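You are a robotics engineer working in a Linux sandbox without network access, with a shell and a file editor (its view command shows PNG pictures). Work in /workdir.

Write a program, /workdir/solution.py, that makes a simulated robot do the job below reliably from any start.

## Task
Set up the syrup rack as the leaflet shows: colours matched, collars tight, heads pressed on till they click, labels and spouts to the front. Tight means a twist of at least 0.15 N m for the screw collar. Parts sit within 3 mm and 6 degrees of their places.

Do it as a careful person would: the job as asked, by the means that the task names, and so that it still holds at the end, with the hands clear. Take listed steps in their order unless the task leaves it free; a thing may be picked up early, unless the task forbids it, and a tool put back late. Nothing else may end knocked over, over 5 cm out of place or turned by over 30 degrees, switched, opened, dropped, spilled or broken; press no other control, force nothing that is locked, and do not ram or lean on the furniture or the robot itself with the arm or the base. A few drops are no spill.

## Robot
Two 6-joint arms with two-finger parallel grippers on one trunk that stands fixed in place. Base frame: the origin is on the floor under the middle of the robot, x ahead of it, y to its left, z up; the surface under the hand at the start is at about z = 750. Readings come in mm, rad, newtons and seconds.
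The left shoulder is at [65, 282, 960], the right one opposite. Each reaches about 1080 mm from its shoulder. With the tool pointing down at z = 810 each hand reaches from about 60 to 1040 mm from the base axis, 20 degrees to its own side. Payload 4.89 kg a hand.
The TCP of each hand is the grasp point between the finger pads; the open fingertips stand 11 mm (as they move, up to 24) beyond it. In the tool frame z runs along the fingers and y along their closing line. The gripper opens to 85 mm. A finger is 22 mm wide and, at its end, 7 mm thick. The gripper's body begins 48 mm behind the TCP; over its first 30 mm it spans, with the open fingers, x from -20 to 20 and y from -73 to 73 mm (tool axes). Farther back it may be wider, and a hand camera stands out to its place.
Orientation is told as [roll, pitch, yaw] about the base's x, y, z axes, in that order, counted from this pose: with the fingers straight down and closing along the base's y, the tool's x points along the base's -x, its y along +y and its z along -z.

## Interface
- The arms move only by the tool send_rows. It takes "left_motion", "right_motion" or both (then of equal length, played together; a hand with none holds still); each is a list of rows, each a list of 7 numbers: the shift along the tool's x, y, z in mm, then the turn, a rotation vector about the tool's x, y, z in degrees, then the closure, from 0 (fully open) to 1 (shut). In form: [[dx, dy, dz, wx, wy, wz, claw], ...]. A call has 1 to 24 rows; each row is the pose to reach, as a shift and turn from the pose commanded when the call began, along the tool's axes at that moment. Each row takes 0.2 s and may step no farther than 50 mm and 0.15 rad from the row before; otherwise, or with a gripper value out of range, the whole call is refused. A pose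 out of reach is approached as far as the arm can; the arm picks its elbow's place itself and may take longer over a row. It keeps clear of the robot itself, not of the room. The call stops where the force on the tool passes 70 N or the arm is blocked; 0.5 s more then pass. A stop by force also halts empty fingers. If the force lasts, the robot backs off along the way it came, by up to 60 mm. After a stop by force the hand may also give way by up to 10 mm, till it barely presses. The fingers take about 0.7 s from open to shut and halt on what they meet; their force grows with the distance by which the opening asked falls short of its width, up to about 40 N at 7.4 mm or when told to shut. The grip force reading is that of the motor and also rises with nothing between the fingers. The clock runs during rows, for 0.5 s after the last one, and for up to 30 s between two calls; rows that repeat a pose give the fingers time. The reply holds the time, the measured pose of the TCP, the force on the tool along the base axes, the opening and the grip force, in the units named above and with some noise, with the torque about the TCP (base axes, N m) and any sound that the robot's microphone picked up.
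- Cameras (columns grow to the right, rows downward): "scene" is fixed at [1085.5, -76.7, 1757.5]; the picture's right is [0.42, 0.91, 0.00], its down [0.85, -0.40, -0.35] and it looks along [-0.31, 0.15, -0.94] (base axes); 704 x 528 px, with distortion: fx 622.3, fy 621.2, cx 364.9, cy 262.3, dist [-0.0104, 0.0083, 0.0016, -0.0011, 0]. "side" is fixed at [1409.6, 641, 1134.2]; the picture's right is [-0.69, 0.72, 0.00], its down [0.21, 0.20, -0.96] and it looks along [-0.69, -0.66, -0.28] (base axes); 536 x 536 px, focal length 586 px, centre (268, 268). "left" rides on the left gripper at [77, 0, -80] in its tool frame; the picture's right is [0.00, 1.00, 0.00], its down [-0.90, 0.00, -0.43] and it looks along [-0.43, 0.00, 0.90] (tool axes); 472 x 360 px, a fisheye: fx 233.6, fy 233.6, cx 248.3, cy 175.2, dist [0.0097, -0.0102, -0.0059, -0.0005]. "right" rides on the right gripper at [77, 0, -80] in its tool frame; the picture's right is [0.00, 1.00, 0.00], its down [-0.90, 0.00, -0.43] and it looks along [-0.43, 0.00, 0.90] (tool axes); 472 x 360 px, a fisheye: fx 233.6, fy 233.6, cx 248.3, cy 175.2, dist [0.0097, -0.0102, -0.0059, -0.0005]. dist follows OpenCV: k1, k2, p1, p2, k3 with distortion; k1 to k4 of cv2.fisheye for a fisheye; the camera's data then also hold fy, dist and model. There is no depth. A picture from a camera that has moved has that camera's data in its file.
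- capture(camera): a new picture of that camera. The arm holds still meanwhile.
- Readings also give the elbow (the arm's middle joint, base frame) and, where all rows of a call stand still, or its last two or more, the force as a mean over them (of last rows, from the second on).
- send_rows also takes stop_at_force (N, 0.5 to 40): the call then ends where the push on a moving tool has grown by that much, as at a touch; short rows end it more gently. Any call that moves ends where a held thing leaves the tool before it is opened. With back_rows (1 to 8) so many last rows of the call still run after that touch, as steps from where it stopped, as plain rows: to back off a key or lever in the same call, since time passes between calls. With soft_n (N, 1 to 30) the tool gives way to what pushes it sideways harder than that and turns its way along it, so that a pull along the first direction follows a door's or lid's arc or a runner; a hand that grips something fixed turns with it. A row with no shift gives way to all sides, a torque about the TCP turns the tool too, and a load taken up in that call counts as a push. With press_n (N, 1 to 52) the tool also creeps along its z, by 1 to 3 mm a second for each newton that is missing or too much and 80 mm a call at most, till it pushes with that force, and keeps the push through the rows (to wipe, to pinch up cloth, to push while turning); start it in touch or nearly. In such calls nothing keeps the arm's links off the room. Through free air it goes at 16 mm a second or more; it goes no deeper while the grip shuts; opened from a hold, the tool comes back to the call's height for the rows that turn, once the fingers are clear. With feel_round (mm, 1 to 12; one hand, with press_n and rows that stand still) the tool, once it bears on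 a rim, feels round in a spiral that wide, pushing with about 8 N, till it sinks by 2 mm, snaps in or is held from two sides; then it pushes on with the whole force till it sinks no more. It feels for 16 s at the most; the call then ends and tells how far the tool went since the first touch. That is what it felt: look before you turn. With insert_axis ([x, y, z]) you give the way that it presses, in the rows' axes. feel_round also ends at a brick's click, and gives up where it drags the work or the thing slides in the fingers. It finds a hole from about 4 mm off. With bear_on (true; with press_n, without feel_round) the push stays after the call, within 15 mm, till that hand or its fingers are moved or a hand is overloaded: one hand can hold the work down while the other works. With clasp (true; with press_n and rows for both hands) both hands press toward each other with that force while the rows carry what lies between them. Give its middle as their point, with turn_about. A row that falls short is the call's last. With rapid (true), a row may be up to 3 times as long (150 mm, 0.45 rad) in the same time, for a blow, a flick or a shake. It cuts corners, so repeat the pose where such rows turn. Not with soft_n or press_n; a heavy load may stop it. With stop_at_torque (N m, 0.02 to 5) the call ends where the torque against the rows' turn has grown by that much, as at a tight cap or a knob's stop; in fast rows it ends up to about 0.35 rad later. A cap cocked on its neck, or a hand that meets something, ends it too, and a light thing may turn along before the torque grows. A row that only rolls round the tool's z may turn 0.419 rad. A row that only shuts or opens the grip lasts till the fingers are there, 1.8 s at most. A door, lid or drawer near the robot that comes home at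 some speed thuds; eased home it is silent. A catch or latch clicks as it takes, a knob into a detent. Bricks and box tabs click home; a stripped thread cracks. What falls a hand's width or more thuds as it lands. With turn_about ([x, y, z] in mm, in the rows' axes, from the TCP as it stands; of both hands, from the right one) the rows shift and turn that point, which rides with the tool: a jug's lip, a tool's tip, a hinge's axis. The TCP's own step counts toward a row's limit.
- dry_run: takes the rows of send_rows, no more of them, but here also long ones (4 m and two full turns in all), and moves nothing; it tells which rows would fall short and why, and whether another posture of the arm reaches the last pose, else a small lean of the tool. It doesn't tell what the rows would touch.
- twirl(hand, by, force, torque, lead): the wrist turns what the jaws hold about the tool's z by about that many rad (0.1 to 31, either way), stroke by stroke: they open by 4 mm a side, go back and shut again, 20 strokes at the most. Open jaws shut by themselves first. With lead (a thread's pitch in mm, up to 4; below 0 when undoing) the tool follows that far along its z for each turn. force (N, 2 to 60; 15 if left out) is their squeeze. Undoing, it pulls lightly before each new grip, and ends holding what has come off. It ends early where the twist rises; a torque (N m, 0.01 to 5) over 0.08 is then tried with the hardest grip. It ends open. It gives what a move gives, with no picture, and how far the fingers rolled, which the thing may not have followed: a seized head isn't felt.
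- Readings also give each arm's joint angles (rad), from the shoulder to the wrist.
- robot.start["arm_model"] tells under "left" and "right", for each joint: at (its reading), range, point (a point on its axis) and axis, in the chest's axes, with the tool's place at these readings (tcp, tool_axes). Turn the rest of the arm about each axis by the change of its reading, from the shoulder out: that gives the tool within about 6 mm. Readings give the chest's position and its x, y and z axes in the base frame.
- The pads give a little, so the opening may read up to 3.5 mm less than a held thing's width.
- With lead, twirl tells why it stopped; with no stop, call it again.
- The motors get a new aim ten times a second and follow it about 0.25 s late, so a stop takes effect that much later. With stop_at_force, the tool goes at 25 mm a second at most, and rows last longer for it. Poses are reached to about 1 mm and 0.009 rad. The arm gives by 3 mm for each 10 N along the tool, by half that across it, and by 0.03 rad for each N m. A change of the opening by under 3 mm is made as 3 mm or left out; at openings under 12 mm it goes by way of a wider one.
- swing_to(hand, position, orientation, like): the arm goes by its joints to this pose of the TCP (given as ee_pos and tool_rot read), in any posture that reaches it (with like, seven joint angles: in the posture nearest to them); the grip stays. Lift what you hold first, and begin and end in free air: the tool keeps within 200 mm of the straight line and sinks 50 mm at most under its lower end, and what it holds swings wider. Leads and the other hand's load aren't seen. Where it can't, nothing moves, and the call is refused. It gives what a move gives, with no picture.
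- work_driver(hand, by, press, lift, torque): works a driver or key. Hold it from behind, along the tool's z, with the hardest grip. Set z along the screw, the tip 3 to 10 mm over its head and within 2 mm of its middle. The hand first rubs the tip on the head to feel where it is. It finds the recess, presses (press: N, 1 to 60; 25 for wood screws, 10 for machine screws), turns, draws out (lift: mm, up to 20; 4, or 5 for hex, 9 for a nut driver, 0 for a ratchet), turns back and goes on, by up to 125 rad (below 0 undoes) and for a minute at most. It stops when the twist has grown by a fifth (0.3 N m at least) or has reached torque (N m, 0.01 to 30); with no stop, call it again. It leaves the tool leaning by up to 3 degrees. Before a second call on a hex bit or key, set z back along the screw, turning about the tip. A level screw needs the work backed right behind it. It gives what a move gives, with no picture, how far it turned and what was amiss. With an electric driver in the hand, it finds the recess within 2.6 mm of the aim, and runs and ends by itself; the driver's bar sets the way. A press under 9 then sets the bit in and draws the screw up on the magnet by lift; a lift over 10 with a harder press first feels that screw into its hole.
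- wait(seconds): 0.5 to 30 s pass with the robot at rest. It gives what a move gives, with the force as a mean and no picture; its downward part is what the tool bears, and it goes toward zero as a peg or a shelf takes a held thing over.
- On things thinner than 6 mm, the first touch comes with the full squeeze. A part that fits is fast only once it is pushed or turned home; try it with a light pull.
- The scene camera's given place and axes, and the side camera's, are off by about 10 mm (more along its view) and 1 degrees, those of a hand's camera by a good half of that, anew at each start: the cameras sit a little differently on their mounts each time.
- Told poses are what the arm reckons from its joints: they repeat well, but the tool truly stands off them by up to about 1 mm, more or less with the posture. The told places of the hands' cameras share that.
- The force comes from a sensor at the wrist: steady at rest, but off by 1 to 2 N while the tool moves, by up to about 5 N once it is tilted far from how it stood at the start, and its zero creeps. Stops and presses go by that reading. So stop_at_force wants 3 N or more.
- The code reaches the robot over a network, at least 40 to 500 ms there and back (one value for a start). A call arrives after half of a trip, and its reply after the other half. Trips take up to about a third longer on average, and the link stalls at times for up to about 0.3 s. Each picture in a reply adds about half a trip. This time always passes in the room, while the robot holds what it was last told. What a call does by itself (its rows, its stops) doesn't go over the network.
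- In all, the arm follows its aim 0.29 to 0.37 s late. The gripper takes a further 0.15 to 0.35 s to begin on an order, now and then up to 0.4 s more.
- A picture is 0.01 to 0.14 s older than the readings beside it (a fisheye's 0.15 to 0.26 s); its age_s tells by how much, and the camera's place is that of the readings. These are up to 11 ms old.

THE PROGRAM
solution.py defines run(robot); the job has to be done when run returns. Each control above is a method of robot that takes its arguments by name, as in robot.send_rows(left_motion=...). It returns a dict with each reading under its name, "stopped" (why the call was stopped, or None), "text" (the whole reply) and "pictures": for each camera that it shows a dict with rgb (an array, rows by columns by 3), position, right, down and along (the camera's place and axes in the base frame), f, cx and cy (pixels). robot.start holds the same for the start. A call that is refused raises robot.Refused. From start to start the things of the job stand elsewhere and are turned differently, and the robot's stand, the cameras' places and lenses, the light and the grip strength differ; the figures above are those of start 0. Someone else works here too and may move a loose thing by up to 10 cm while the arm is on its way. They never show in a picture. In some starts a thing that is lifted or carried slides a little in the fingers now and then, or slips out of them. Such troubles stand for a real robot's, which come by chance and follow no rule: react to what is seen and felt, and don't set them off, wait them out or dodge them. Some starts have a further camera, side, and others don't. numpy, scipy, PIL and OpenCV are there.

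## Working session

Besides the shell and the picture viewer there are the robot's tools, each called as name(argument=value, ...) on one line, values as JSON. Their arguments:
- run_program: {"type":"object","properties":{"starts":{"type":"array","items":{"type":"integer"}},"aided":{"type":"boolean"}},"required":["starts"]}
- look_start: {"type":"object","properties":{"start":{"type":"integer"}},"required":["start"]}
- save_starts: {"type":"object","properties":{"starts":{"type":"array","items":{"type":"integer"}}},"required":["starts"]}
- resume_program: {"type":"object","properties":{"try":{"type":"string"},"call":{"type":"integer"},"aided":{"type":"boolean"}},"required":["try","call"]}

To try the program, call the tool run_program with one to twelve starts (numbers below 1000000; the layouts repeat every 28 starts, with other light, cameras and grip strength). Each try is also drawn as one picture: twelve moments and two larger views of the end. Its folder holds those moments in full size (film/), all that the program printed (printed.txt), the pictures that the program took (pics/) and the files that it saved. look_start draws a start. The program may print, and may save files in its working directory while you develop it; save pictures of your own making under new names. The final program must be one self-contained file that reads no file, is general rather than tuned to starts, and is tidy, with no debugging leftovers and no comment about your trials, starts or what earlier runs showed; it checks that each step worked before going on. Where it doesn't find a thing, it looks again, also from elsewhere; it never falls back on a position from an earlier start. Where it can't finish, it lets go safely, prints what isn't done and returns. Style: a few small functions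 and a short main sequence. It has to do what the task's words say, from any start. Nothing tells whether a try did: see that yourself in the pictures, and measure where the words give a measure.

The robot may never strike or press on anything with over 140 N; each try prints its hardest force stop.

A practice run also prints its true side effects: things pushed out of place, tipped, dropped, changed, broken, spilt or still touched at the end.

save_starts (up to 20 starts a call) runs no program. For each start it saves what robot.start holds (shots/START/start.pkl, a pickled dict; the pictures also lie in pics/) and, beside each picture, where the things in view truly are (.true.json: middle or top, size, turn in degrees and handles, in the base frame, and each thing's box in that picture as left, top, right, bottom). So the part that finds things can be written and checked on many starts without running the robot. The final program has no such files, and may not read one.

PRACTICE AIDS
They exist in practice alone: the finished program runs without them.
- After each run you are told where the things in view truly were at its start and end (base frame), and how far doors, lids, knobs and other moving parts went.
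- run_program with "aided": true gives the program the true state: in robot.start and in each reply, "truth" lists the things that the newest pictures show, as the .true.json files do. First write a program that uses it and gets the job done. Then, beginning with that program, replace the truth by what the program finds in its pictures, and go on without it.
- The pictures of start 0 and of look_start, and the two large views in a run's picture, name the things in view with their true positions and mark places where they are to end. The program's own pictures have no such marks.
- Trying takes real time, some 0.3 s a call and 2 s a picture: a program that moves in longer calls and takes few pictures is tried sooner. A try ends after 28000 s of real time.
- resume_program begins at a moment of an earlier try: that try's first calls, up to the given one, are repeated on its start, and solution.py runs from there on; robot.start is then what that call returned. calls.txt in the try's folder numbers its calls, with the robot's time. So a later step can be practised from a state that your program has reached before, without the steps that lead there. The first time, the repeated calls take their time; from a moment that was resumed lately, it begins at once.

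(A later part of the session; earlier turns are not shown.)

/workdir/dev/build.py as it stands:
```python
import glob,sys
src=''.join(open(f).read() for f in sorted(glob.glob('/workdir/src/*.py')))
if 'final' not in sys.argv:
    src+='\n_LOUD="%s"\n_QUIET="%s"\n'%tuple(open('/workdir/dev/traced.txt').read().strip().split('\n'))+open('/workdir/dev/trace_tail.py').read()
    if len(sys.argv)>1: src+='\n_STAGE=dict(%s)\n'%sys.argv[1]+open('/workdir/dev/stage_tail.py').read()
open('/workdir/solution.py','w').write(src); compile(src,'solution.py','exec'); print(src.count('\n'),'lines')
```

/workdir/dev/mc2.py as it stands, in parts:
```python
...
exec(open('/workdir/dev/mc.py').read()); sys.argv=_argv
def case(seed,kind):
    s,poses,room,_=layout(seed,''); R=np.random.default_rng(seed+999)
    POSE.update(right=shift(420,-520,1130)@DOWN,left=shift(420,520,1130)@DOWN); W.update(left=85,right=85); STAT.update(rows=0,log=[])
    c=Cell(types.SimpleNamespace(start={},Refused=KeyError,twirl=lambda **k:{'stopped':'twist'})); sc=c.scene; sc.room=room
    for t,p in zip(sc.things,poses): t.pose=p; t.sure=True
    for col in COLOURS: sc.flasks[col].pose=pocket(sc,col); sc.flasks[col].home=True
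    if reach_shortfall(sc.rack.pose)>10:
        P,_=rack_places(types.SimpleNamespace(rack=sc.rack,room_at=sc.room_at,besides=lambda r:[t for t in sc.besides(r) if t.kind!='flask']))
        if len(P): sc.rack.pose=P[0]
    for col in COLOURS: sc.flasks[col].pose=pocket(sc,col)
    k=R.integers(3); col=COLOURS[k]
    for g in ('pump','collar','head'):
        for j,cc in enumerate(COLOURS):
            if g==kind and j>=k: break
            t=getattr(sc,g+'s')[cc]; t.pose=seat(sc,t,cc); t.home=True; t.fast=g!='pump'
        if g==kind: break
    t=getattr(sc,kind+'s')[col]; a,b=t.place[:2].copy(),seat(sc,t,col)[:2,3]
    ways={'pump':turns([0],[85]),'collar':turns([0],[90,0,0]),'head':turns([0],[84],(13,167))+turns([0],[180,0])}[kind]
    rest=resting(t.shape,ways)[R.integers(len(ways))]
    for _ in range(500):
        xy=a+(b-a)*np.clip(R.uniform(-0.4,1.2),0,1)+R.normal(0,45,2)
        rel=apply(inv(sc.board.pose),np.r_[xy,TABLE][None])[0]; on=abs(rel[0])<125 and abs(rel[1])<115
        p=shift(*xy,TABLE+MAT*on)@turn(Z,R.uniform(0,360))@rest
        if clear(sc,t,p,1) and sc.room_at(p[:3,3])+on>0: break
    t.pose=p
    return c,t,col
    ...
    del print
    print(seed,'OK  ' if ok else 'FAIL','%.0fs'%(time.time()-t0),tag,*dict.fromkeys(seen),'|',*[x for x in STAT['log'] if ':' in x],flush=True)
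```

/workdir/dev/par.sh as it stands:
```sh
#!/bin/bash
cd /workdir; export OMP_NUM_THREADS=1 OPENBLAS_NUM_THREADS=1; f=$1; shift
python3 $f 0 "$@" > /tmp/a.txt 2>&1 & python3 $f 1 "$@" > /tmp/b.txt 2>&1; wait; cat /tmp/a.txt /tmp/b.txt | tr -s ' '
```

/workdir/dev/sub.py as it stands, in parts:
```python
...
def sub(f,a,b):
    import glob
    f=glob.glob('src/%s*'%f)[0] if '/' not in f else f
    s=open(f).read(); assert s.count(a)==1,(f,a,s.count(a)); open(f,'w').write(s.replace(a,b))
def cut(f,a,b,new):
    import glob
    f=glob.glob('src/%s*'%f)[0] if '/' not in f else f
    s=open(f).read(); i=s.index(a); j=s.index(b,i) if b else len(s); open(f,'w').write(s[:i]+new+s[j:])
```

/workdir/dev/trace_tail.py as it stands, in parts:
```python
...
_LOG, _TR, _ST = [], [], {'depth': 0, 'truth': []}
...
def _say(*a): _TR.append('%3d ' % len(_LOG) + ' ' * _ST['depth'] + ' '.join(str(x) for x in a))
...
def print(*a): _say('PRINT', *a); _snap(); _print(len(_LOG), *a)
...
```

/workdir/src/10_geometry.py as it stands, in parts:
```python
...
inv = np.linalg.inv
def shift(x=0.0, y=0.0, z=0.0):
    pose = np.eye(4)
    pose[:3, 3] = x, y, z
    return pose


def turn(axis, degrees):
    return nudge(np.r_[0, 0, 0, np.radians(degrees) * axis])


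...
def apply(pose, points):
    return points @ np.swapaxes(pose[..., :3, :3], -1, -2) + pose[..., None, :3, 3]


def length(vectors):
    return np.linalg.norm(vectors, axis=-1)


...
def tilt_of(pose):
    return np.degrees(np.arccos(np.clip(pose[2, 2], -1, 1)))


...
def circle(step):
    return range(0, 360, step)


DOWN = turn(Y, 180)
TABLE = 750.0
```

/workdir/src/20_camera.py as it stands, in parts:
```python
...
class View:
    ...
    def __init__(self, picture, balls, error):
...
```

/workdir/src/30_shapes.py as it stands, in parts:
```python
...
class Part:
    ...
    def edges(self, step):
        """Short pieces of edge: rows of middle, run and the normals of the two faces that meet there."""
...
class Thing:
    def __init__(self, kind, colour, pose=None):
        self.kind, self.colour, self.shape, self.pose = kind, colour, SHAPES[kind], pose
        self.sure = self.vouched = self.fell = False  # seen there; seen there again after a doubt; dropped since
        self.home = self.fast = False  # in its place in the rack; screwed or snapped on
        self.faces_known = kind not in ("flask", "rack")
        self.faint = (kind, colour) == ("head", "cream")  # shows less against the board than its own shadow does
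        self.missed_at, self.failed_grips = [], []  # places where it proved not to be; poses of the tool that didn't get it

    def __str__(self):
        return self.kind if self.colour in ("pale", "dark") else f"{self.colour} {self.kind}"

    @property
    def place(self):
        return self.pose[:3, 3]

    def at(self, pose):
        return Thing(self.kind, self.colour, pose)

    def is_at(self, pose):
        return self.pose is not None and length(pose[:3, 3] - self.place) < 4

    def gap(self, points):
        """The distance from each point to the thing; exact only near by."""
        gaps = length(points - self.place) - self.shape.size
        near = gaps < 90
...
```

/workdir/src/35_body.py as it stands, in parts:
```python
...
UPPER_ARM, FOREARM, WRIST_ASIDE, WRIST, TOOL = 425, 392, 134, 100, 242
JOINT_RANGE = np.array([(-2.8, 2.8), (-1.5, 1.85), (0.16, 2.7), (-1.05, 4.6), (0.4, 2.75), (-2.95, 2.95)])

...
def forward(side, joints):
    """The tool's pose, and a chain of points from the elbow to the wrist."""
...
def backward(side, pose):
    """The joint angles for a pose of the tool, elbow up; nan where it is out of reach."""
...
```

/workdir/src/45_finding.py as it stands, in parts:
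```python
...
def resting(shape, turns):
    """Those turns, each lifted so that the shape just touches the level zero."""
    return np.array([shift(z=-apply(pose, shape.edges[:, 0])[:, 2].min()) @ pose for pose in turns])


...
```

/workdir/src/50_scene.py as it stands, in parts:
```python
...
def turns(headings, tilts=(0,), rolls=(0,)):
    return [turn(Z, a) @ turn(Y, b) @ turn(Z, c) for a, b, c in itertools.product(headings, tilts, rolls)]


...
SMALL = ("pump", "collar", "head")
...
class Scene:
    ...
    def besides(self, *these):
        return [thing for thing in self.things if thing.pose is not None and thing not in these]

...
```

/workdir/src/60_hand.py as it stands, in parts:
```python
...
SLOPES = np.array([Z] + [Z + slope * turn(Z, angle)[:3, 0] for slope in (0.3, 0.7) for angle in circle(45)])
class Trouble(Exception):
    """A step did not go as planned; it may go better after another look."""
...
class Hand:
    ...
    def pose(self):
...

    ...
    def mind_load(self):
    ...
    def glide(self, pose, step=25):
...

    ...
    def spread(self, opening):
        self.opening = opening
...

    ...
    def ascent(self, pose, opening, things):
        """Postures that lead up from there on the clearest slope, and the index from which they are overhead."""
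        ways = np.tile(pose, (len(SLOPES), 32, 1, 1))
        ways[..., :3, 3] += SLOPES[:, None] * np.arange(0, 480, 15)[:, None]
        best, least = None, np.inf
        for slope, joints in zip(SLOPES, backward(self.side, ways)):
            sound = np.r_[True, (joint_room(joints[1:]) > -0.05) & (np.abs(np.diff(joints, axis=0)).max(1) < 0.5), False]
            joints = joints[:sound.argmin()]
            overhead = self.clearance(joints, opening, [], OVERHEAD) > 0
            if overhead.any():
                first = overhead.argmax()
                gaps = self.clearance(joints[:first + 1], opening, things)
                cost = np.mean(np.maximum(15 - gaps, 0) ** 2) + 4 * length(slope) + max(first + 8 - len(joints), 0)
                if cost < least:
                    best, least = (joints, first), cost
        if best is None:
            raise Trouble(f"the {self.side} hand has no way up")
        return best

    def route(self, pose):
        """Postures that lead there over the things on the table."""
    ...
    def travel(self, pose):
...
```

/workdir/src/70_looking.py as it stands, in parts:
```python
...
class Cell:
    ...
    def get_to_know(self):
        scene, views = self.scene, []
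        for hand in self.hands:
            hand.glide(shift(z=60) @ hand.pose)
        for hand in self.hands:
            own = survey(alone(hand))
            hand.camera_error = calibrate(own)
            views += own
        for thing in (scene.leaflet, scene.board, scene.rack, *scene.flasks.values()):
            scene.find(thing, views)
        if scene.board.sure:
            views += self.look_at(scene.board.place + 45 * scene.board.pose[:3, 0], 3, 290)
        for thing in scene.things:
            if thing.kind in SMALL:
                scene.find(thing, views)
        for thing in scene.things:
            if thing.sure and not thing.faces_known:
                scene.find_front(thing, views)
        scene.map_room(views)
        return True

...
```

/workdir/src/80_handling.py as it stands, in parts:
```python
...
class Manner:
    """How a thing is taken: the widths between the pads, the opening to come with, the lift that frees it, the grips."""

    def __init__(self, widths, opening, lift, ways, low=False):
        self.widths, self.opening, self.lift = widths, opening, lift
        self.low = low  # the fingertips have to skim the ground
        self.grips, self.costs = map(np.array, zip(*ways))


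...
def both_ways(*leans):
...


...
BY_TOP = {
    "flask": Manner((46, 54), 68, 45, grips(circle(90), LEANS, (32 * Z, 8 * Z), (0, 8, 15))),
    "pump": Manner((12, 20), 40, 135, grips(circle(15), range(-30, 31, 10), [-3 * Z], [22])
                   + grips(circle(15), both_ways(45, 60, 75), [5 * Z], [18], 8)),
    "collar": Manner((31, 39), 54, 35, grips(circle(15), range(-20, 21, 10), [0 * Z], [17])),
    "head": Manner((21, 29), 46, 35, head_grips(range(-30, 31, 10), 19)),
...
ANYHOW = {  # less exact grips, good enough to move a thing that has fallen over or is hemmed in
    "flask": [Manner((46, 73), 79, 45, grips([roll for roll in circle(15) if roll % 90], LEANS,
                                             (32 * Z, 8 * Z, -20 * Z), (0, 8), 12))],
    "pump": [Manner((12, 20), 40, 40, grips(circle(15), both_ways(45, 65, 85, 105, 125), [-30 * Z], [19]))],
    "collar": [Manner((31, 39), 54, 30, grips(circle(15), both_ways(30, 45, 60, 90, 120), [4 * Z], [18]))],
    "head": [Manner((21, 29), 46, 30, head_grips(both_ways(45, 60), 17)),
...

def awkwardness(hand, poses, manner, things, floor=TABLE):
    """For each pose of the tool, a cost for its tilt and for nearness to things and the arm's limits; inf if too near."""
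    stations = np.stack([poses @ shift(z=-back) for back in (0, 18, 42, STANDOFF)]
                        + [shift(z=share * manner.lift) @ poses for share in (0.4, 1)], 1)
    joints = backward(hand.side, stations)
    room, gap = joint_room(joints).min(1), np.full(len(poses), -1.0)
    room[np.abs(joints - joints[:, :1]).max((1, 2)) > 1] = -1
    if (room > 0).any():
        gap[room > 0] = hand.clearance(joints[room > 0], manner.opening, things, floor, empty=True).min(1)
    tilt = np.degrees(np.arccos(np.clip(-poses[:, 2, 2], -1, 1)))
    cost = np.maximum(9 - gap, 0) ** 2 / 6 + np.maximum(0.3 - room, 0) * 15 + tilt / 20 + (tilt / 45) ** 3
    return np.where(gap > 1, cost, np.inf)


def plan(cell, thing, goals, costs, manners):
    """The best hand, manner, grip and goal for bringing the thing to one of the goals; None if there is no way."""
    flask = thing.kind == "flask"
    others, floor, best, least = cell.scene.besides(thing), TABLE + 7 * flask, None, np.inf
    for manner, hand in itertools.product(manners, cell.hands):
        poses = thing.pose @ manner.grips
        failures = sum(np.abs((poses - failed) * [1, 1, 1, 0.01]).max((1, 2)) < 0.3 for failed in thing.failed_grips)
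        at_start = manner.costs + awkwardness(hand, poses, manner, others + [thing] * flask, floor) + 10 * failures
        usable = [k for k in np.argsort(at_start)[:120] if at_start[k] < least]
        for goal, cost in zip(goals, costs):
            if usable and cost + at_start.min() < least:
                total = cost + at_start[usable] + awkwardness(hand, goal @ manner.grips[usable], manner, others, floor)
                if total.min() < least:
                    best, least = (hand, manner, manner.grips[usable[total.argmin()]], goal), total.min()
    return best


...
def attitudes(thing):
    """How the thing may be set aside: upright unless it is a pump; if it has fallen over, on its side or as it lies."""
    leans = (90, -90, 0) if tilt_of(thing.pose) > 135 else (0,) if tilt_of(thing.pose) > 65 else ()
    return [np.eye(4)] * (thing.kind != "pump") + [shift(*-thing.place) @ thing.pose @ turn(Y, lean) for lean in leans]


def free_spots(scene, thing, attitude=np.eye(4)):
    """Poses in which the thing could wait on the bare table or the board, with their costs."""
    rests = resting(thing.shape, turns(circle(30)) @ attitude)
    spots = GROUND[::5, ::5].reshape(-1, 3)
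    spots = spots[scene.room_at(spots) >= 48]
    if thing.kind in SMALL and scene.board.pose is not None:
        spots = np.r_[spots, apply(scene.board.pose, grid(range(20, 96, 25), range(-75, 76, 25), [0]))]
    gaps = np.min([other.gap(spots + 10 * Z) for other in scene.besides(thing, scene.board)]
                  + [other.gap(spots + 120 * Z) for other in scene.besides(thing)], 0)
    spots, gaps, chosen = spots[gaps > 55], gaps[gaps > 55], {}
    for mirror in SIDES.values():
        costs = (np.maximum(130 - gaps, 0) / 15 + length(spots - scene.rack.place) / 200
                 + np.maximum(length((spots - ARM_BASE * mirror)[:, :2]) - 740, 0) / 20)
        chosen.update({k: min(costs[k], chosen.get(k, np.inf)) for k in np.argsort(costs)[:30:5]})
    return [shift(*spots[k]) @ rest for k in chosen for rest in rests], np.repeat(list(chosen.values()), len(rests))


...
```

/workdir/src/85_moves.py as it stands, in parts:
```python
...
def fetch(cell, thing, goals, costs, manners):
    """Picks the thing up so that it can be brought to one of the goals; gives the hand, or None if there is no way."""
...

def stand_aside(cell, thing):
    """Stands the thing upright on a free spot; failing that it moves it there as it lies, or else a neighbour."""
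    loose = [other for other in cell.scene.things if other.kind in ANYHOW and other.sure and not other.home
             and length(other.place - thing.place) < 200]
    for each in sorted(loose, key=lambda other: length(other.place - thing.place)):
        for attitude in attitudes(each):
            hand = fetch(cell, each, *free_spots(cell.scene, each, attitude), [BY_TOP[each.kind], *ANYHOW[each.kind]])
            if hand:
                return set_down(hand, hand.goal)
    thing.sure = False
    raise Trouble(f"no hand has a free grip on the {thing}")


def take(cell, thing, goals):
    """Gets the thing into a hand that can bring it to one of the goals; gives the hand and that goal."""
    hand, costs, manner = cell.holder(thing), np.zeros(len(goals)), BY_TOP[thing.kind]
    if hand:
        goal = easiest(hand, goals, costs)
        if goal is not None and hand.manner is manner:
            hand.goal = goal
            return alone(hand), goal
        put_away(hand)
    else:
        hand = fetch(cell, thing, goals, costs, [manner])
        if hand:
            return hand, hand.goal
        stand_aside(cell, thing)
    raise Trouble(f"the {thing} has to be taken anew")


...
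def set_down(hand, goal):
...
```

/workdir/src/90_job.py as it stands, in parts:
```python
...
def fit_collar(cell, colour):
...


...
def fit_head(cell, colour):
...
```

```bash
cd /workdir && cat > /tmp/d.py <<'E'
import sys; sys.argv=sys.argv[:1]
exec(open('/workdir/dev/mc2.py').read())
for seed in (39,5,13,1):
    c,t,col=case(seed,'head'); sc=c.scene
    print('seed',seed,'board',sc.board.place.round(),'rack',sc.rack.place.round())
    for it in range(4):
        ms=[BY_TOP['head'],*ANYHOW['head']]
        use=[[int(np.isfinite(awkwardness(h,t.pose@m.grips,m,sc.besides(t))).sum()) for h in c.hands] for m in ms]
        G,C=free_spots(sc,t)
        print('  at',t.place.round(),'axis',t.pose[:3,2].round(1),'spout',-t.pose[:3,1].round(1),use,'goals',len(G),{tuple(g[:2,3].round()) for g in G} if it==0 else '')
        try: fit_head(c,col)
        except Trouble as e: pass
E
python3 /tmp/d.py 2>&1 | sed -e 's/np.float64//g' | cut -c1-330
```

```text
seed 39 board [729. 309. 756.] rack [718.  35. 768.]
  at [754. 264. 768.] axis [-0.9 -0.4  0.1] spout [ 0.3 -0.9 -0.2] [[0, 0], [0, 0], [0, 24], [0, 6], [0, 6]] goals 144 {((745.0), (-365.0)), ((795.0), (-315.0)), ((670.0), (585.0)), ((745.0), (-340.0)), ((795.0), (485.0)), ((720.0), (-315.0)), ((645.0), (-315.0)), ((720.0), (510.0)), ((770.0), (510.0)), ((620.0), (-365.0)), ((67
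  at [770. 510. 762.] axis [-0.9 -0.4  0.1] spout [ 0.3 -0.9 -0.2] [[0, 0], [0, 0], [0, 28], [0, 3], [0, 2]] goals 144 
  at [770. 510. 762.] axis [-0.9 -0.4  0.1] spout [ 0.3 -0.9 -0.2] [[0, 0], [0, 0], [0, 28], [0, 3], [0, 2]] goals 144 
  at [770. 510. 762.] axis [-0.9 -0.4  0.1] spout [ 0.3 -0.9 -0.2] [[0, 0], [0, 0], [0, 28], [0, 3], [0, 2]] goals 144 
seed 5 board [731. 212. 756.] rack [ 720. -106.  767.]
  at [727. 226. 768.] axis [-0.7 -0.7  0.1] spout [-0.7  0.7 -0.2] [[0, 0], [0, 0], [0, 10], [0, 3], [0, 6]] goals 144 {((770.0), (435.0)), ((645.0), (-440.0)), ((545.0), (460.0)), ((745.0), (-465.0)), ((520.0), (485.0)), ((745.0), (-440.0)), ((745.0), (460.0)), ((720.0), (-415.0)), ((720.0), (-490.0)), ((770.0), (410.0)), ((695
  at [770. 410. 762.] axis [-0.7 -0.7  0.1] spout [-0.7  0.7 -0.2] [[0, 0], [0, 0], [0, 25], [0, 9], [0, 6]] goals 144 
  at [770. 410. 762.] axis [-0.7 -0.7  0.1] spout [-0.7  0.7 -0.2] [[0, 0], [0, 0], [0, 25], [0, 9], [0, 6]] goals 144 
  at [770. 410. 762.] axis [-0.7 -0.7  0.1] spout [-0.7  0.7 -0.2] [[0, 0], [0, 0], [0, 25], [0, 9], [0, 6]] goals 144 
seed 13 board [729. 261. 756.] rack [763. -11. 768.]
  at [846. -18. 762.] axis [-1.   0.   0.1] spout [-0.1 -1.  -0.2] [[0, 0], [0, 0], [8, 0], [0, 0], [0, 0]] goals 144 {((720.0), (-365.0)), ((770.0), (-340.0)), ((620.0), (-415.0)), ((745.0), (460.0)), ((720.0), (-415.0)), ((720.0), (510.0)), ((570.0), (535.0)), ((645.0), (-390.0)), ((745.0), (485.0)), ((695.0), (485.0)), ((745.
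  at [ 770. -340.  762.] axis [ 1.  -0.   0.1] spout [ 0.1  1.  -0.2] [[0, 0], [0, 0], [23, 0], [5, 0], [3, 0]] goals 144 
  at [ 770. -340.  762.] axis [ 1.  -0.   0.1] spout [ 0.1  1.  -0.2] [[0, 0], [0, 0], [23, 0], [5, 0], [3, 0]] goals 144 
  at [ 770. -340.  762.] axis [ 1.  -0.   0.1] spout [ 0.1  1.  -0.2] [[0, 0], [0, 0], [23, 0], [5, 0], [3, 0]] goals 144 
seed 1 board [729. 260. 756.] rack [681.  -9. 768.]
  at [730. 333. 768.] axis [-0. -0. -1.] spout [-0.3  0.9 -0. ] [[0, 0], [0, 0], [0, 0], [0, 0], [0, 58]] goals 144 {((745.0), (-365.0)), ((770.0), (-390.0)), ((645.0), (535.0)), ((645.0), (-440.0)), ((670.0), (485.0)), ((645.0), (-415.0)), ((770.0), (-415.0)), ((720.0), (510.0)), ((570.0), (535.0)), ((645.0), (-390.0)), ((745.0
  at [795. 435. 762.] axis [-0. -0. -1.] spout [-0.3  0.9 -0. ] [[0, 0], [0, 0], [0, 0], [0, 0], [0, 114]] goals 144 
  at [795. 435. 762.] axis [-0. -0. -1.] spout [-0.3  0.9 -0. ] [[0, 0], [0, 0], [0, 0], [0, 0], [0, 114]] goals 144 
  at [795. 435. 762.] axis [-0. -0. -1.] spout [-0.3  0.9 -0. ] [[0, 0], [0, 0], [0, 0], [0, 0], [0, 114]] goals 144 
```

```bash
cd /workdir && cat > /tmp/d.py <<'E'
import sys; sys.argv=sys.argv[:1]
exec(open('/workdir/dev/mc2.py').read())
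c,t,col=case(39,'head'); sc=c.scene
try: fit_head(c,col)
except Trouble: pass
m=ANYHOW['head'][2]; h=c.hands[1]
labels=list(itertools.product(both_ways(13,167),range(-120,121,15)))
G,C=free_spots(sc,t); G=np.array(G)
up=np.array([np.isfinite(awkwardness(h,G@g,m,sc.besides(t))).sum() for g in m.grips])
print('upright ok',[(l,int(u)) for l,u in zip(labels,up) if u])
for a in circle(30):
    P=shift(*t.place)@turn(Z,a)@shift(*-t.place)@t.pose
    ok=np.isfinite(awkwardness(h,P@m.grips,m,sc.besides(t)))
    print('axis heading %4.0f'%np.degrees(np.arctan2(P[1,2],P[0,2])),[l for l,o in zip(labels,ok) if o],'RIGHTABLE'*bool((ok&(up>0)).any()))
E
python3 /tmp/d.py 2>&1 | sed -e 's/np.float64//g' | cut -c1-700
```

```text
upright ok [((13, -45), 40), ((13, -30), 57), ((13, -15), 67), ((13, 0), 68), ((13, 15), 70), ((13, 30), 64), ((13, 45), 46), ((13, 60), 29), ((-13, -45), 42), ((-13, -30), 57), ((-13, -15), 66), ((-13, 0), 67), ((-13, 15), 69), ((-13, 30), 62), ((-13, 45), 42), ((-13, 60), 32), ((167, -45), 43), ((167, -30), 56), ((167, -15), 64), ((167, 0), 66), ((167, 15), 68), ((167, 30), 65), ((167, 45), 43), ((167, 60), 33), ((-167, -45), 45), ((-167, -30), 57), ((-167, -15), 64), ((-167, 0), 67), ((-167, 15), 70), ((-167, 30), 64), ((-167, 45), 43), ((-167, 60), 30)]
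axis heading -159 [(13, 75), (13, 90), (13, 105)] 
axis heading -129 [(13, 75), (13, 90), (13, 105), (13, 120), (-167, -120), (-167, -105), (-167, -90), (-167, -75), (-167, -60)] 
axis heading  -99 [(13, 45), (13, 60), (13, 75), (13, 90), (13, 105), (13, 120), (-167, -120), (-167, -105), (-167, -90), (-167, -75), (-167, -60), (-167, -45)] RIGHTABLE
axis heading  -69 [(13, 45), (13, 60), (13, 75), (13, 90), (13, 105), (13, 120), (-167, -120), (-167, -105), (-167, -90), (-167, -75), (-167, -60), (-167, -45), (-167, -30)] RIGHTABLE
axis heading  -39 [(13, 45), (13, 60), (13, 75), (13, 90), (13, 105), (13, 120), (-167, -120), (-167, -105), (-167, -90), (-167, -75), (-167, -60), (-167, -45)] RIGHTABLE
axis heading   -9 [(13, 60), (13, 75), (13, 90), (13, 105), (13, 120), (-167, -120), (-167, -105), (-167, -90), (-167, -75), (-167, -60)] RIGHTABLE
axis heading   21 [(-167, -120), (-167, -105), (-167, -90), (-167, -75), (-167, -60)] 
axis heading   51 [(13, 45), (13, 60), (13, 75), (13, 90), (13, 105), (-167, -90), (-167, -75), (-167, -60), (-167, -45)] RIGHTABLE
axis heading   81 [(13, 45), (13, 60), (13, 75), (13, 90), (13, 105), (13, 120), (-167, -120), (-167, -105), (-167, -90), (-167, -75), (-167, -60), (-167, -45), (-167, -30)] RIGHTABLE
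axis heading  111 [(13, 45), (13, 60), (13, 75), (13, 90), (13, 105), (13, 120), (-167, -120), (-167, -105), (-167, -90), (-167, -75), (-167, -60), (-167, -45), (-167, -30)] RIGHTABLE
axis heading  141 [(13, 45), (13, 60), (13, 75), (13, 90), (13, 105), (13, 120), (-167, -120), (-167, -105), (-167, -90), (-167, -75), (-167, -60), (-167, -45), (-167, -30)] RIGHTABLE
axis heading  171 [(13, 45), (13, 60), (13, 75), (13, 90), (13, 105), (-167, -105), (-167, -90), (-167, -75), (-167, -60), (-167, -45), (-167, -30)] RIGHTABLE
```

```bash
cd /workdir && ls src && cat dev/sub.py && python3 - <<'E'
exec(open('/workdir/dev/sub.py').read())
import glob
def where(s): 
    r=[f.split('/')[-1][:2] for f in sorted(glob.glob('/workdir/src/*.py')) if s in open(f).read()]; assert len(r)==1,(s,r); return r[0]
def S(a,b): sub(where(a),a,b)
S('''        self.missed_at, self.failed_grips = [], []  # places where it proved not to be; poses of the tool that didn't get it
''','''        self.missed_at, self.failed_grips = [], []  # places where it proved not to be; poses of the tool that didn't get it
        self.stuck_in = []  # poses from which it could not be brought to its place
''')
S('''def awkwardness(hand, poses''','''def pinches(thing):
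    """The last resort for a small thing in a tight corner: from any side that has room, however the thing lies."""
    points = apply(thing.pose, np.array([0 * Z, thing.shape.edges[:, 0].mean(0)])) - thing.place
    level = inv(thing.pose) @ shift(*thing.place)
    ways = [(level @ shift(*point[:2]) @ turn(Z, roll) @ turn(Y, lean) @ turn(X, side) @ DOWN @ shift(z=-19), abs(side) / 5)
            for point, roll, lean, side in itertools.product(points, circle(15), [0, *both_ways(8, 16, 30, 45, 60)],
                                                             [0, *both_ways(10, 20)])]
    return [Manner((12, opening - 3), opening, 25, ways, snug=True) for opening in (42, 66)]


def awkwardness(hand, poses''')
S('''    def __init__(self, widths, opening, lift, ways, low=False):
        self.widths, self.opening, self.lift = widths, opening, lift
        self.low = low  # the fingertips have to skim the ground
''','''    def __init__(self, widths, opening, lift, ways, low=False, snug=False):
        self.widths, self.opening, self.lift = widths, opening, lift
        self.low, self.snug = low, snug  # the fingertips have to skim the ground; the thing itself may be in their way
''')
S('''    flask = thing.kind == "flask"
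    others, floor, best, least = cell.scene.besides(thing), TABLE + 7 * flask, None, np.inf
''','''    others, floor, best, least = cell.scene.besides(thing), TABLE + 7 * (thing.kind == "flask"), None, np.inf
''')
S('others + [thing] * flask, floor)','others + [thing] * manner.snug, floor)')
S('(32 * Z, 8 * Z), (0, 8, 15))),','(32 * Z, 8 * Z), (0, 8, 15)), snug=True),')
S('(32 * Z, 8 * Z, -20 * Z), (0, 8), 12))],','(32 * Z, 8 * Z, -20 * Z), (0, 8), 12), snug=True)],')
S('''    leans = (90, -90, 0) if tilt_of(thing.pose) > 135 else (0,) if tilt_of(thing.pose) > 65 else ()
    return [np.eye(4)] * (thing.kind != "pump") + [shift(*-thing.place) @ thing.pose @ turn(Y, lean) for lean in leans]
''','''    leans = (90, -90, 0) if tilt_of(thing.pose) > 135 else (0,) if tilt_of(thing.pose) > 65 else ()
    return [np.eye(4)] * (thing.kind != "pump") + [thing.attitude @ turn(Y, lean) for lean in leans]
''')
S('''    def at(self, pose):
''','''    @property
    def attitude(self):
        return shift(*-self.place) @ self.pose

    def at(self, pose):
''')
S('''    return [shift(*spots[k]) @ rest for k in chosen for rest in rests], np.repeat(list(chosen.values()), len(rests))
''','''    as_before = sum(((rests * pose)[:, :3, :3].sum((1, 2)) > 2.3 for pose in thing.stuck_in), np.zeros(len(rests)))
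    costs = np.add.outer(list(chosen.values()), 6 * as_before)
    return [shift(*spots[k]) @ rest for k in chosen for rest in rests], costs.ravel()
''')
S('''    """Poses in which the thing could wait on the bare table or the board, with their costs."""''','''    """Poses in which the thing could wait on the bare table or the board, with costs; best turned as it has not yet been."""''')
f=where('def stand_aside')
cut(f,'def stand_aside','def take(','''def stand_aside(cell, thing):
    """Stands the thing upright on a free spot; failing that it moves it there as it lies, or else a neighbour."""
    thing.stuck_in.append(thing.pose)
    options = [(length(each.place - thing.place), each, attitude, [BY_TOP[each.kind], *ANYHOW[each.kind]])
               for each in cell.scene.things if each.kind in ANYHOW and each.sure and not each.home
               for attitude in attitudes(each)]
    if thing.kind in ("collar", "head"):
        options.append((90, thing, thing.attitude, pinches(thing)))
    for distance, each, attitude, manners in sorted(options, key=lambda option: option[0]):
        hand = distance < 200 and fetch(cell, each, *free_spots(cell.scene, each, attitude), manners)
        if hand:
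            return set_down(hand, hand.goal)
    thing.sure = False
    raise Trouble(f"no hand has a free grip on the {thing}")


''')
E
grep -n -A6 "^def stand_aside" src/*.py | head -12; grep -n -B3 -A2 "^def take" src/*.py
timeout 570 dev/par.sh dev/mc2.py 0 60 head > /tmp/h1.txt; grep -c OK /tmp/h1.txt; grep -v OK /tmp/h1.txt | cut -c1-170
```

```text
10_geometry.py
20_camera.py
30_shapes.py
35_body.py
40_calibration.py
45_finding.py
50_scene.py
60_hand.py
70_looking.py
80_handling.py
85_moves.py
90_job.py
import os; os.chdir('/workdir')
def sub(f,a,b):
    import glob
    f=glob.glob('src/%s*'%f)[0] if '/' not in f else f
    s=open(f).read(); assert s.count(a)==1,(f,a,s.count(a)); open(f,'w').write(s.replace(a,b))
def cut(f,a,b,new):
    import glob
    f=glob.glob('src/%s*'%f)[0] if '/' not in f else f
    s=open(f).read(); i=s.index(a); j=s.index(b,i) if b else len(s); open(f,'w').write(s[:i]+new+s[j:])
src/85_moves.py:58:def stand_aside(cell, thing):
src/85_moves.py-59-    """Stands the thing upright on a free spot; failing that it moves it there as it lies, or else a neighbour."""
src/85_moves.py-60-    thing.stuck_in.append(thing.pose)
src/85_moves.py-61-    options = [(length(each.place - thing.place), each, attitude, [BY_TOP[each.kind], *ANYHOW[each.kind]])
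src/85_moves.py-62-               for each in cell.scene.things if each.kind in ANYHOW and each.sure and not each.home
src/85_moves.py-63-               for attitude in attitudes(each)]
src/85_moves.py-64-    if thing.kind in ("collar", "head"):
src/85_moves.py-71-    raise Trouble(f"no hand has a free grip on the {thing}")
src/85_moves.py-72-
src/85_moves.py-73-
src/85_moves.py:74:def take(cell, thing, goals):
src/85_moves.py-75-    """Gets the thing into a hand that can bring it to one of the goals; gives the hand and that goal."""
src/85_moves.py-76-    hand, costs, manner = cell.holder(thing), np.zeros(len(goals)), BY_TOP[thing.kind]
53
2 FAIL 13s tilt 180 board [-41. 37.] rack [-300. -45.] | l:green_head 45>135 ANY LYING l:green_head 0>90 ANY LYING l:green_head 0>90 ANY LYING l:green_head 0>90 ANY LYING
32 FAIL 11s tilt 180 board [-59. -16.] rack [-272. -100.] | l:green_head 30>150 ANY LYING r:green_head 45>135 ANY LYING r:green_head 0>90 ANY LYING r:green_head 0>90 ANY 
48 FAIL 13s tilt 180 board [62. -9.] rack [-243. 67.] | l:cream_head 45>135 ANY LYING l:cream_head 0>90 ANY LYING l:cream_head 0>90 ANY LYING l:cream_head 0>90 ANY LYING 
1 FAIL 13s tilt 180 board [ 0. 73.] rack [-203. 280.] | l:cream_head 15>165 ANY LYING l:cream_head 60>120 ANY LYING l:cream_head 0>90 ANY LYING l:cream_head 0>90 ANY LYIN
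19 FAIL 11s tilt 180 board [ 6. -80.] rack [-175. 86.] | r:green_head 15>165 ANY LYING r:green_head 60>120 ANY LYING r:green_head 0>90 ANY LYING r:green_head 0>90 ANY LYI
21 FAIL 14s tilt 180 board [-82. -40.] rack [-138. -147.] | l:green_head 45>135 ANY LYING l:green_head 45>135 ANY LYING l:green_head 0>90 ANY LYING l:green_head 0>90 ANY 
49 FAIL 12s tilt 180 board [30. 39.] rack [-202. 257.] | l:green_head 60>120 ANY LYING l:green_head 0>90 ANY LYING l:green_head 0>90 ANY LYING l:green_head 0>90 ANY LYING
```

```bash
cd /workdir && python3 - <<'E'
exec(open('/workdir/dev/sub.py').read())
sub('dev/mc2.py','def case(seed,kind):','''_sd=set_down
def set_down(h,goal):
    t=h.load; _sd(h,goal)
    if t.kind=='head' and 60<tilt_of(goal)<120:
        rs=resting(t.shape,turns(circle(3),[84],(13,167))); r=rs[(rs*goal)[:,:3,:3].sum((1,2)).argmax()]
        low=apply(goal,t.shape.edges[:,0])[:,2].min(); t.pose=shift(*goal[:2,3],low)@r
def case(seed,kind):''')
E
timeout 575 dev/par.sh dev/mc2.py 0 100 head > /tmp/h1.txt; grep -c OK /tmp/h1.txt; grep -v OK /tmp/h1.txt | cut -c1-220; awk '{n=gsub(/_head/,"x"); c[n]++} END{for(k in c) print k" moves: "c[k]}' /tmp/h1.txt
```

```text
98
86 FAIL 25s tilt 0 board [ -70. -140.] rack [141. -40.] NOGRIP | l:green_head 20>20
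73 FAIL 16s tilt 180 board [ -87. -186.] rack [ 42. -60.] NOGRIP |
0 moves: 14
1 moves: 29
2 moves: 31
3 moves: 20
4 moves: 5
5 moves: 1
```

```bash
cd /workdir && timeout 280 dev/par.sh dev/mc2.py 0 60 collar > /tmp/c1.txt; grep -c OK /tmp/c1.txt; grep -v OK /tmp/c1.txt | cut -c1-220;  timeout 280 dev/par.sh dev/mc2.py 0 40 pump > /tmp/p1.txt; grep -c OK /tmp/p1.txt; grep -v OK /tmp/p1.txt | cut -c1-220
```

```text
58
20 FAIL 2s tilt 90 board [ 19. -10.] rack [ 153. -224.] the left hand has no clear way | l:collar 30>60 ANY
45 FAIL 4s tilt 90 board [ 64. -55.] rack [-88. 246.] the left hand has no clear way | l:collar 0>90 ANY LYING l:collar 0>90 ANY LYING l:collar 30>60 ANY
20
0 FAIL 23s tilt 85 board [ -55. -112.] rack [-155. -100.] | l:green_head 10>10
2 FAIL 32s tilt 85 board [-61. -59.] rack [-203. -54.] | l:orange_head 10>10 l:green_head 10>10
4 FAIL 3s tilt 85 board [-148. -20.] rack [-165. -222.] NOGRIP | l:green_head 10>10
16 FAIL 33s tilt 85 board [-59. -25.] rack [-246. -125.] | l:green_head 20>20 l:orange_head 20>20
18 FAIL 2s tilt 85 board [-131. -88.] rack [ -66. -189.] NOGRIP | l:green_head 20>20
20 FAIL 9s tilt 85 board [-133. 32.] rack [ 278. -127.] | l:green_head 10>10 l:orange_head 20>20
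22 FAIL 15s tilt 85 board [-96. 42.] rack [-295. 68.] |
24 FAIL 4s tilt 85 board [-152. -16.] rack [ 208. -141.] NOGRIP | l:green_head 20>20
26 FAIL 23s tilt 85 board [-87. -22.] rack [-248. 27.] | l:green_head 20>20
28 FAIL 3s tilt 85 board [ -71. -172.] rack [-56. -70.] NOGRIP | r:orange_head 20>20
30 FAIL 38s tilt 85 board [-91. 23.] rack [-278. -126.] | l:green_head 30>30 r:orange_head 10>10
34 FAIL 10s tilt 85 board [-101. 20.] rack [-219. 210.] | l:cream_head 30>30 l:green_head 10>10
36 FAIL 41s tilt 85 board [-39. -31.] rack [-213. 86.] | l:green_head 10>10 r:orange_head 10>10
5 FAIL 29s tilt 85 board [-74. -70.] rack [155. 204.] | l:green_head 20>20 l:cream_head 10>10
7 FAIL 26s tilt 85 board [-97. -59.] rack [-200. 137.] | l:orange_head 20>20
9 FAIL 3s tilt 85 board [-136. -33.] rack [265. 61.] NOGRIP | l:orange_head 30>30
17 FAIL 2s tilt 85 board [-101. -182.] rack [72. 80.] NOGRIP | l:orange_head 10>10
21 FAIL 9s tilt 85 board [-145. -61.] rack [ -79. -179.] | l:green_head 20>20
27 FAIL 36s tilt 85 board [-110. -82.] rack [-164. -140.] | l:orange_head 20>20
29 FAIL 8s tilt 85 board [-100. 58.] rack [ 156. -229.] |
```

```bash
cd /workdir && python3 - <<'E'
exec(open('/workdir/dev/sub.py').read())
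sub('dev/mc2.py',"if ':' in x]","if ':' in x or x.startswith(('gap','limit'))]")
sub('85','if thing.kind in ("collar", "head"):','if thing.kind in SMALL:')
E
timeout 280 dev/par.sh dev/mc2.py = "[16,20,23,27,28,33,43,2,32,21]" head | cut -c1-200; timeout 280 dev/par.sh dev/mc2.py = "[0,2,4,16,18,20,22,24,5,7,9,17]" pump | cut -c1-250
```

```text
16 OK 13s tilt 84 board [ 5. -151.] rack [-145. -26.] | r:orange_head 8>83 ANY LYING r:orange_head 24>60 ANY
23 OK 7s tilt 84 board [-79. 7.] rack [ 221. -156.] | l:green_head 45>129 ANY LYING l:green_head 24>60 ANY
28 OK 17s tilt 84 board [ -76. -162.] rack [-60. -80.] | r:orange_head 13>94 ANY LYING r:orange_head 6>90 ANY LYING r:orange_head 24>60 ANY
43 OK 9s tilt 84 board [-58. 24.] rack [ 198. -186.] | l:green_head 30>66 ANY LYING l:green_head 24>60 ANY
32 OK 6s tilt 180 board [-59. -16.] rack [-272. -100.] | l:green_head 30>150 ANY LYING r:green_head 45>135 ANY LYING r:green_head 6>90 ANY LYING r:green_head 24>60 ANY
20 OK 9s tilt 84 board [-65. -60.] rack [ 163. -126.] | l:orange_head 30>86 ANY LYING gap -4 l:orange_head 6>90 ANY LYING l:orange_head 24>60 ANY
27 OK 15s tilt 84 board [ -55. -171.] rack [-95. -60.] | r:orange_head 19>73 ANY LYING r:orange_head 24>60 ANY
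33 OK 9s tilt 0 board [-81. -34.] rack [ 113. -150.] | l:orange_head 45>45 ANY
2 OK 3s tilt 180 board [-41. 37.] rack [-300. -45.] | l:green_head 45>135 ANY LYING l:green_head 24>60 ANY
21 OK 7s tilt 180 board [-82. -40.] rack [-138. -147.] | l:green_head 45>135 ANY LYING gap -2 l:green_head 45>135 ANY LYING l:green_head 6>90 ANY LYING r:green_head 24>60 ANY
0 OK 14s tilt 85 board [ -55. -112.] rack [-155. -100.] | l:green_pump 16>99 ANY LYING l:green_pump 0>85 ANY LYING l:green_pump 0>85 ANY LYING l:green_pump 55>30
4 OK 13s tilt 85 board [-148. -20.] rack [-165. -222.] | r:cream_pump 30>106 ANY LYING r:cream_pump 25>60
18 OK 11s tilt 85 board [-131. -88.] rack [ -66. -189.] | l:green_pump 30>108 ANY LYING l:green_pump 55>30
22 OK 12s tilt 85 board [-96. 42.] rack [-295. 68.] | l:cream_pump 45>121 ANY LYING gap -1 l:cream_pump 25>60
5 OK 9s tilt 85 board [-74. -70.] rack [155. 204.] | l:green_pump 30>111 ANY LYING l:green_pump 25>60
9 OK 9s tilt 85 board [-136. -33.] rack [265. 61.] | l:orange_pump 30>56 ANY LYING gap 1 r:orange_pump 55>30
2 OK 15s tilt 85 board [-61. -59.] rack [-203. -54.] | l:orange_head 10>10 l:green_head 10>10 l:green_pump 45>122 ANY LYING l:green_pump 0>85 ANY LYING l:green_pump 0>85 ANY LYING r:green_pump 10>75
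16 OK 14s tilt 85 board [-59. -25.] rack [-246. -125.] | l:green_head 20>20 l:orange_head 20>20 l:orange_pump 30>109 ANY LYING l:orange_pump 40>45
20 OK 7s tilt 85 board [-133. 32.] rack [ 278. -127.] | l:orange_pump 19>89 ANY LYING l:orange_pump 25>60
24 OK 11s tilt 85 board [-152. -16.] rack [ 208. -141.] | r:cream_pump 13>86 ANY LYING r:cream_pump 55>30
7 OK 37s tilt 85 board [-97. -59.] rack [-200. 137.] | l:orange_head 20>20 l:orange_pump 46>115 ANY LYING gap -5 r:orange_pump 0>85 ANY LYING r:orange_pump 25>60
17 OK 13s tilt 85 board [-101. -182.] rack [72. 80.] | r:orange_pump 8>80 ANY LYING gap -3 r:orange_pump 40>45
```

```bash
cd /workdir && cat > /tmp/d.py <<'E'
import sys; sys.argv=sys.argv[:1]
exec(open('/workdir/dev/mc2.py').read())
for seed in (20,45):
    c,t,col=case(seed,'collar'); sc=c.scene
    print('seed',seed,'board',sc.board.place.round(),'rack',sc.rack.place.round())
    for it in range(6):
        try: fit_collar(c,col)
        except Trouble as e:
            h=STAT['h']; print(it,e,h.load,h.pose[:3,3].round(),backward(h.side,h.pose).round(2),'goal',h.goal[:3,3].round(),backward(h.side,h.goal@inv(h.hold)).round(2), traceback.format_exc().count('put_away'))
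E
python3 /tmp/d.py 2>&1 | sed -e 's/np.float64//g' | cut -c1-330
```

```text
seed 20 board [830. 358. 756.] rack [762.  92. 768.]
0 the left hand has no clear way collar [853. 361. 819.] [-0.24  0.97  0.98  1.69  1.11 -2.1 ] goal [ 670. -315.  760.] [ 0.93  1.4   0.74  2.94  2.34 -2.55] 0
1 the left hand has no clear way collar [853. 361. 819.] [-0.24  0.97  0.98  1.69  1.11 -2.1 ] goal [ 670. -315.  760.] [ 0.93  1.4   0.74  2.94  2.34 -2.55] 2
2 the left hand has no clear way collar [853. 361. 819.] [-0.24  0.97  0.98  1.69  1.11 -2.1 ] goal [ 670. -315.  760.] [ 0.93  1.4   0.74  2.94  2.34 -2.55] 2
3 the left hand has no clear way collar [853. 361. 819.] [-0.24  0.97  0.98  1.69  1.11 -2.1 ] goal [ 670. -315.  760.] [ 0.93  1.4   0.74  2.94  2.34 -2.55] 2
4 the left hand has no clear way collar [853. 361. 819.] [-0.24  0.97  0.98  1.69  1.11 -2.1 ] goal [ 670. -315.  760.] [ 0.93  1.4   0.74  2.94  2.34 -2.55] 2
5 the left hand has no clear way collar [853. 361. 819.] [-0.24  0.97  0.98  1.69  1.11 -2.1 ] goal [ 670. -315.  760.] [ 0.93  1.4   0.74  2.94  2.34 -2.55] 2
seed 45 board [830. 358. 756.] rack [763.  78. 768.]
0 the collar has to be taken anew None [770. 581. 860.] [-0.41  0.69  1.38  2.06  1.57  1.09] goal [770. 585. 767.] [-0.41  0.79  1.42  2.21  1.57  1.09] 0
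1 the collar has to be taken anew None [773. 583. 860.] [-0.41  0.7   1.36  2.06  1.57 -1.01] goal [770. 585. 767.] [-0.41  0.79  1.41  2.2   1.57 -1.01] 0
2 the left hand has no clear way collar [781. 578. 813.] [-0.27  0.98  0.95  1.57  1.96  2.34] goal [ 670. -315.  760.] [ 0.93  1.4   0.74  2.94  2.34 -2.55] 0
3 the left hand has no clear way collar [781. 578. 813.] [-0.27  0.98  0.95  1.57  1.96  2.34] goal [ 670. -315.  760.] [ 0.93  1.4   0.74  2.94  2.34 -2.55] 2
4 the left hand has no clear way collar [781. 578. 813.] [-0.27  0.98  0.95  1.57  1.96  2.34] goal [ 670. -315.  760.] [ 0.93  1.4   0.74  2.94  2.34 -2.55] 2
5 the left hand has no clear way collar [781. 578. 813.] [-0.27  0.98  0.95  1.57  1.96  2.34] goal [ 670. -315.  760.] [ 0.93  1.4   0.74  2.94  2.34 -2.55] 2
```

```bash
cd /workdir && python3 - <<'E'
exec(open('/workdir/dev/sub.py').read())
sub('35','''JOINT_RANGE = np.array([(-2.8, 2.8), (-1.5, 1.85),''','''# The first joint is kept from swinging across to where the other hand waits.
JOINT_RANGE = np.array([(-2.8, 0.9), (-1.5, 1.85),''')
sub('60','''                if cost < least:
                    best, least = (joints, first), cost
''','''                if self.load:  # it is best not carried along the table's front edge
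                    cost += max(way[first, 0, 3] - self.scene.rack.place[0] - 40, 0) / 25
                if cost < least:
                    best, least = (joints, first), cost
''')
sub('60','for slope, joints in zip(SLOPES, backward(self.side, ways)):','for slope, way, joints in zip(SLOPES, ways, backward(self.side, ways)):')
E
timeout 200 dev/par.sh dev/mc2.py = "[20,45]" collar | cut -c1-200; timeout 370 dev/par.sh dev/dry.py | cut -c1-200
```

```text
20 OK 1s tilt 90 board [ 19. -10.] rack [ 153. -224.] | l:collar 30>60 ANY
45 OK 3s tilt 90 board [ 64. -55.] rack [-88. 246.] | l:collar 0>90 ANY LYING l:collar 0>90 ANY LYING l:collar 30>60 ANY
0 | 8s | rows | 2428 | rack | 72.0 | l:orange_flask 5>45 | r:rack 0>0 | l:cream_pump 10>10
2 | 12s | rows | 2124 | rack | 54.0 | r:rack 0>0
4 | 8s | rows | 2090 | rack | 51.0 | r:rack 0>0
6 | 9s | rows | 2163 | rack | 0.0 | l:orange_pump 10>10 | l:cream_head 10>10
8 | 12s | rows | 2188 | rack | 45.0 | r:rack 0>0
10 | 11s | rows | 2341 | rack | 116.0 | r:cream_flask 9>15 | r:green_flask 46>45 | l:rack 0>0 | r:orange_flask 15>15
12 | 12s | rows | 2388 | rack | 0.0 | r:cream_flask 45>45 | r:green_flask 46>45
14 | 11s | rows | 2453 | rack | 0.0 | r:cream_flask 32>45 | l:orange_flask 6>30 | r:green_flask 47>45
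16 | 5s | rows | 2038 | rack | 0.0 | l:cream_head 30>30
20 | 7s | rows | 2135 | rack | 43.0 | r:rack 0>0 | l:cream_pump 10>10 | l:cream_head 20>20
22 | 11s | rows | 2378 | rack | 34.0 | r:orange_flask 46>45 | l:green_flask 31>30 | r:rack 0>0 | r:cream_flask 15>15 | l:green_head 20>20
25 | 9s | rows | 2301 | rack | 23.0 | r:orange_flask 45>45 | r:rack 0>0 | l:green_head 10>10
27 | 7s | rows | 2118 | rack | 0.0 | r:orange_flask 22>60
1 | 6s | rows | 2070 | rack | 0.0 | r:orange_flask 5>0
3 | 9s | rows | 2449 | rack | 40.0 | r:orange_flask 47>45 | r:green_flask 47>45 | r:rack 0>0 | l:cream_pump 10>10 | l:orange_pump 10>10 | l:green_head 10>10
5 | 9s | rows | 2042 | rack | 0.0 | l:green_head 30>30
7 | 7s | rows | 2199 | rack | 45.0 | r:green_flask 46>45 | r:rack 0>0
9 | 6s | rows | 1995 | rack | 0.0
11 | 7s | rows | 2251 | rack | 0.0 | r:orange_flask 12>0 | r:green_flask 31>60 | l:cream_head 20>20
13 | 7s | rows | 2201 | rack | 23.0 | r:rack 0>0 | l:cream_pump 10>10 | l:cream_head 20>20 | l:green_head 10>10
15 | 8s | rows | 2160 | rack | 0.0 | r:cream_flask 37>30
19 | 5s | rows | 2127 | rack | 0.0 | r:green_flask 10>90 ANY | l:green_head 20>20
21 | 8s | rows | 2205 | rack | 11.0 | r:green_flask 47>45 | r:rack 0>0 | l:cream_pump 10>10
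23 | 14s | rows | 2435 | rack | 36.0 | r:cream_flask 21>75 ANY | r:orange_flask 33>45 | r:rack 0>0
26 | 11s | rows | 2139 | rack | 36.0 | r:orange_flask 15>75 | r:rack 0>0 | l:cream_pump 10>10 | l:cream_head 10>10
```

```bash
cd /workdir && cp dev/stage_tail.py dev/stage_tail_old.py && cat > dev/stage_tail.py <<'E'

# ================= development only: staged drops
_DONE = set(); _fetch = fetch
def fetch(cell, thing, goals, costs, manners):
    hand = _fetch(cell, thing, goals, costs, manners)
    R = _ST.setdefault('rng', np.random.default_rng(int(abs(cell.scene.rack.place.sum()) * 1000)))
    if hand and manners[0] is BY_TOP[thing.kind] and len(manners) == 1 and thing.kind in _STAGE and id(thing) not in _DONE:
        _DONE.add(id(thing))
        if R.uniform() < _STAGE[thing.kind]:
            _say('STAGED drop of', thing)
            a = R.uniform(0, 6.3); s = R.uniform(0.1, 0.8)
            way = hand.route(shift(z=150 if thing.kind == 'pump' else 110 if thing.kind == 'flask' else 70) @ hand.goal @ inv(hand.hold))
            pose = forward(hand.side, way[int(s * len(way))])[0]
            hand.travel(pose)
            hand.glide(hand.pose @ turn(np.array([np.cos(a), np.sin(a), 0]), R.uniform(0, 10)))
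            load, hand.load = hand.load, None
            hand.spread(hand.parting + 10); hand.spread(0); hand.load = load; hand.mind_load()
    return hand
E
cat dev/traced.txt; python3 dev/build.py "head=0.67,collar=0.25,pump=0.12"
```

```text
right_flask stand_aside set_up_rack seat_flask insert_pump fit_collar put_on_collar tighten_collar fit_head put_on_head press_head turn_head set_down put_away
Scene.find Scene.locate Scene.adopt Scene.find_front confirm sight_head aim_at_stem lower plan take fetch
1823 lines
```

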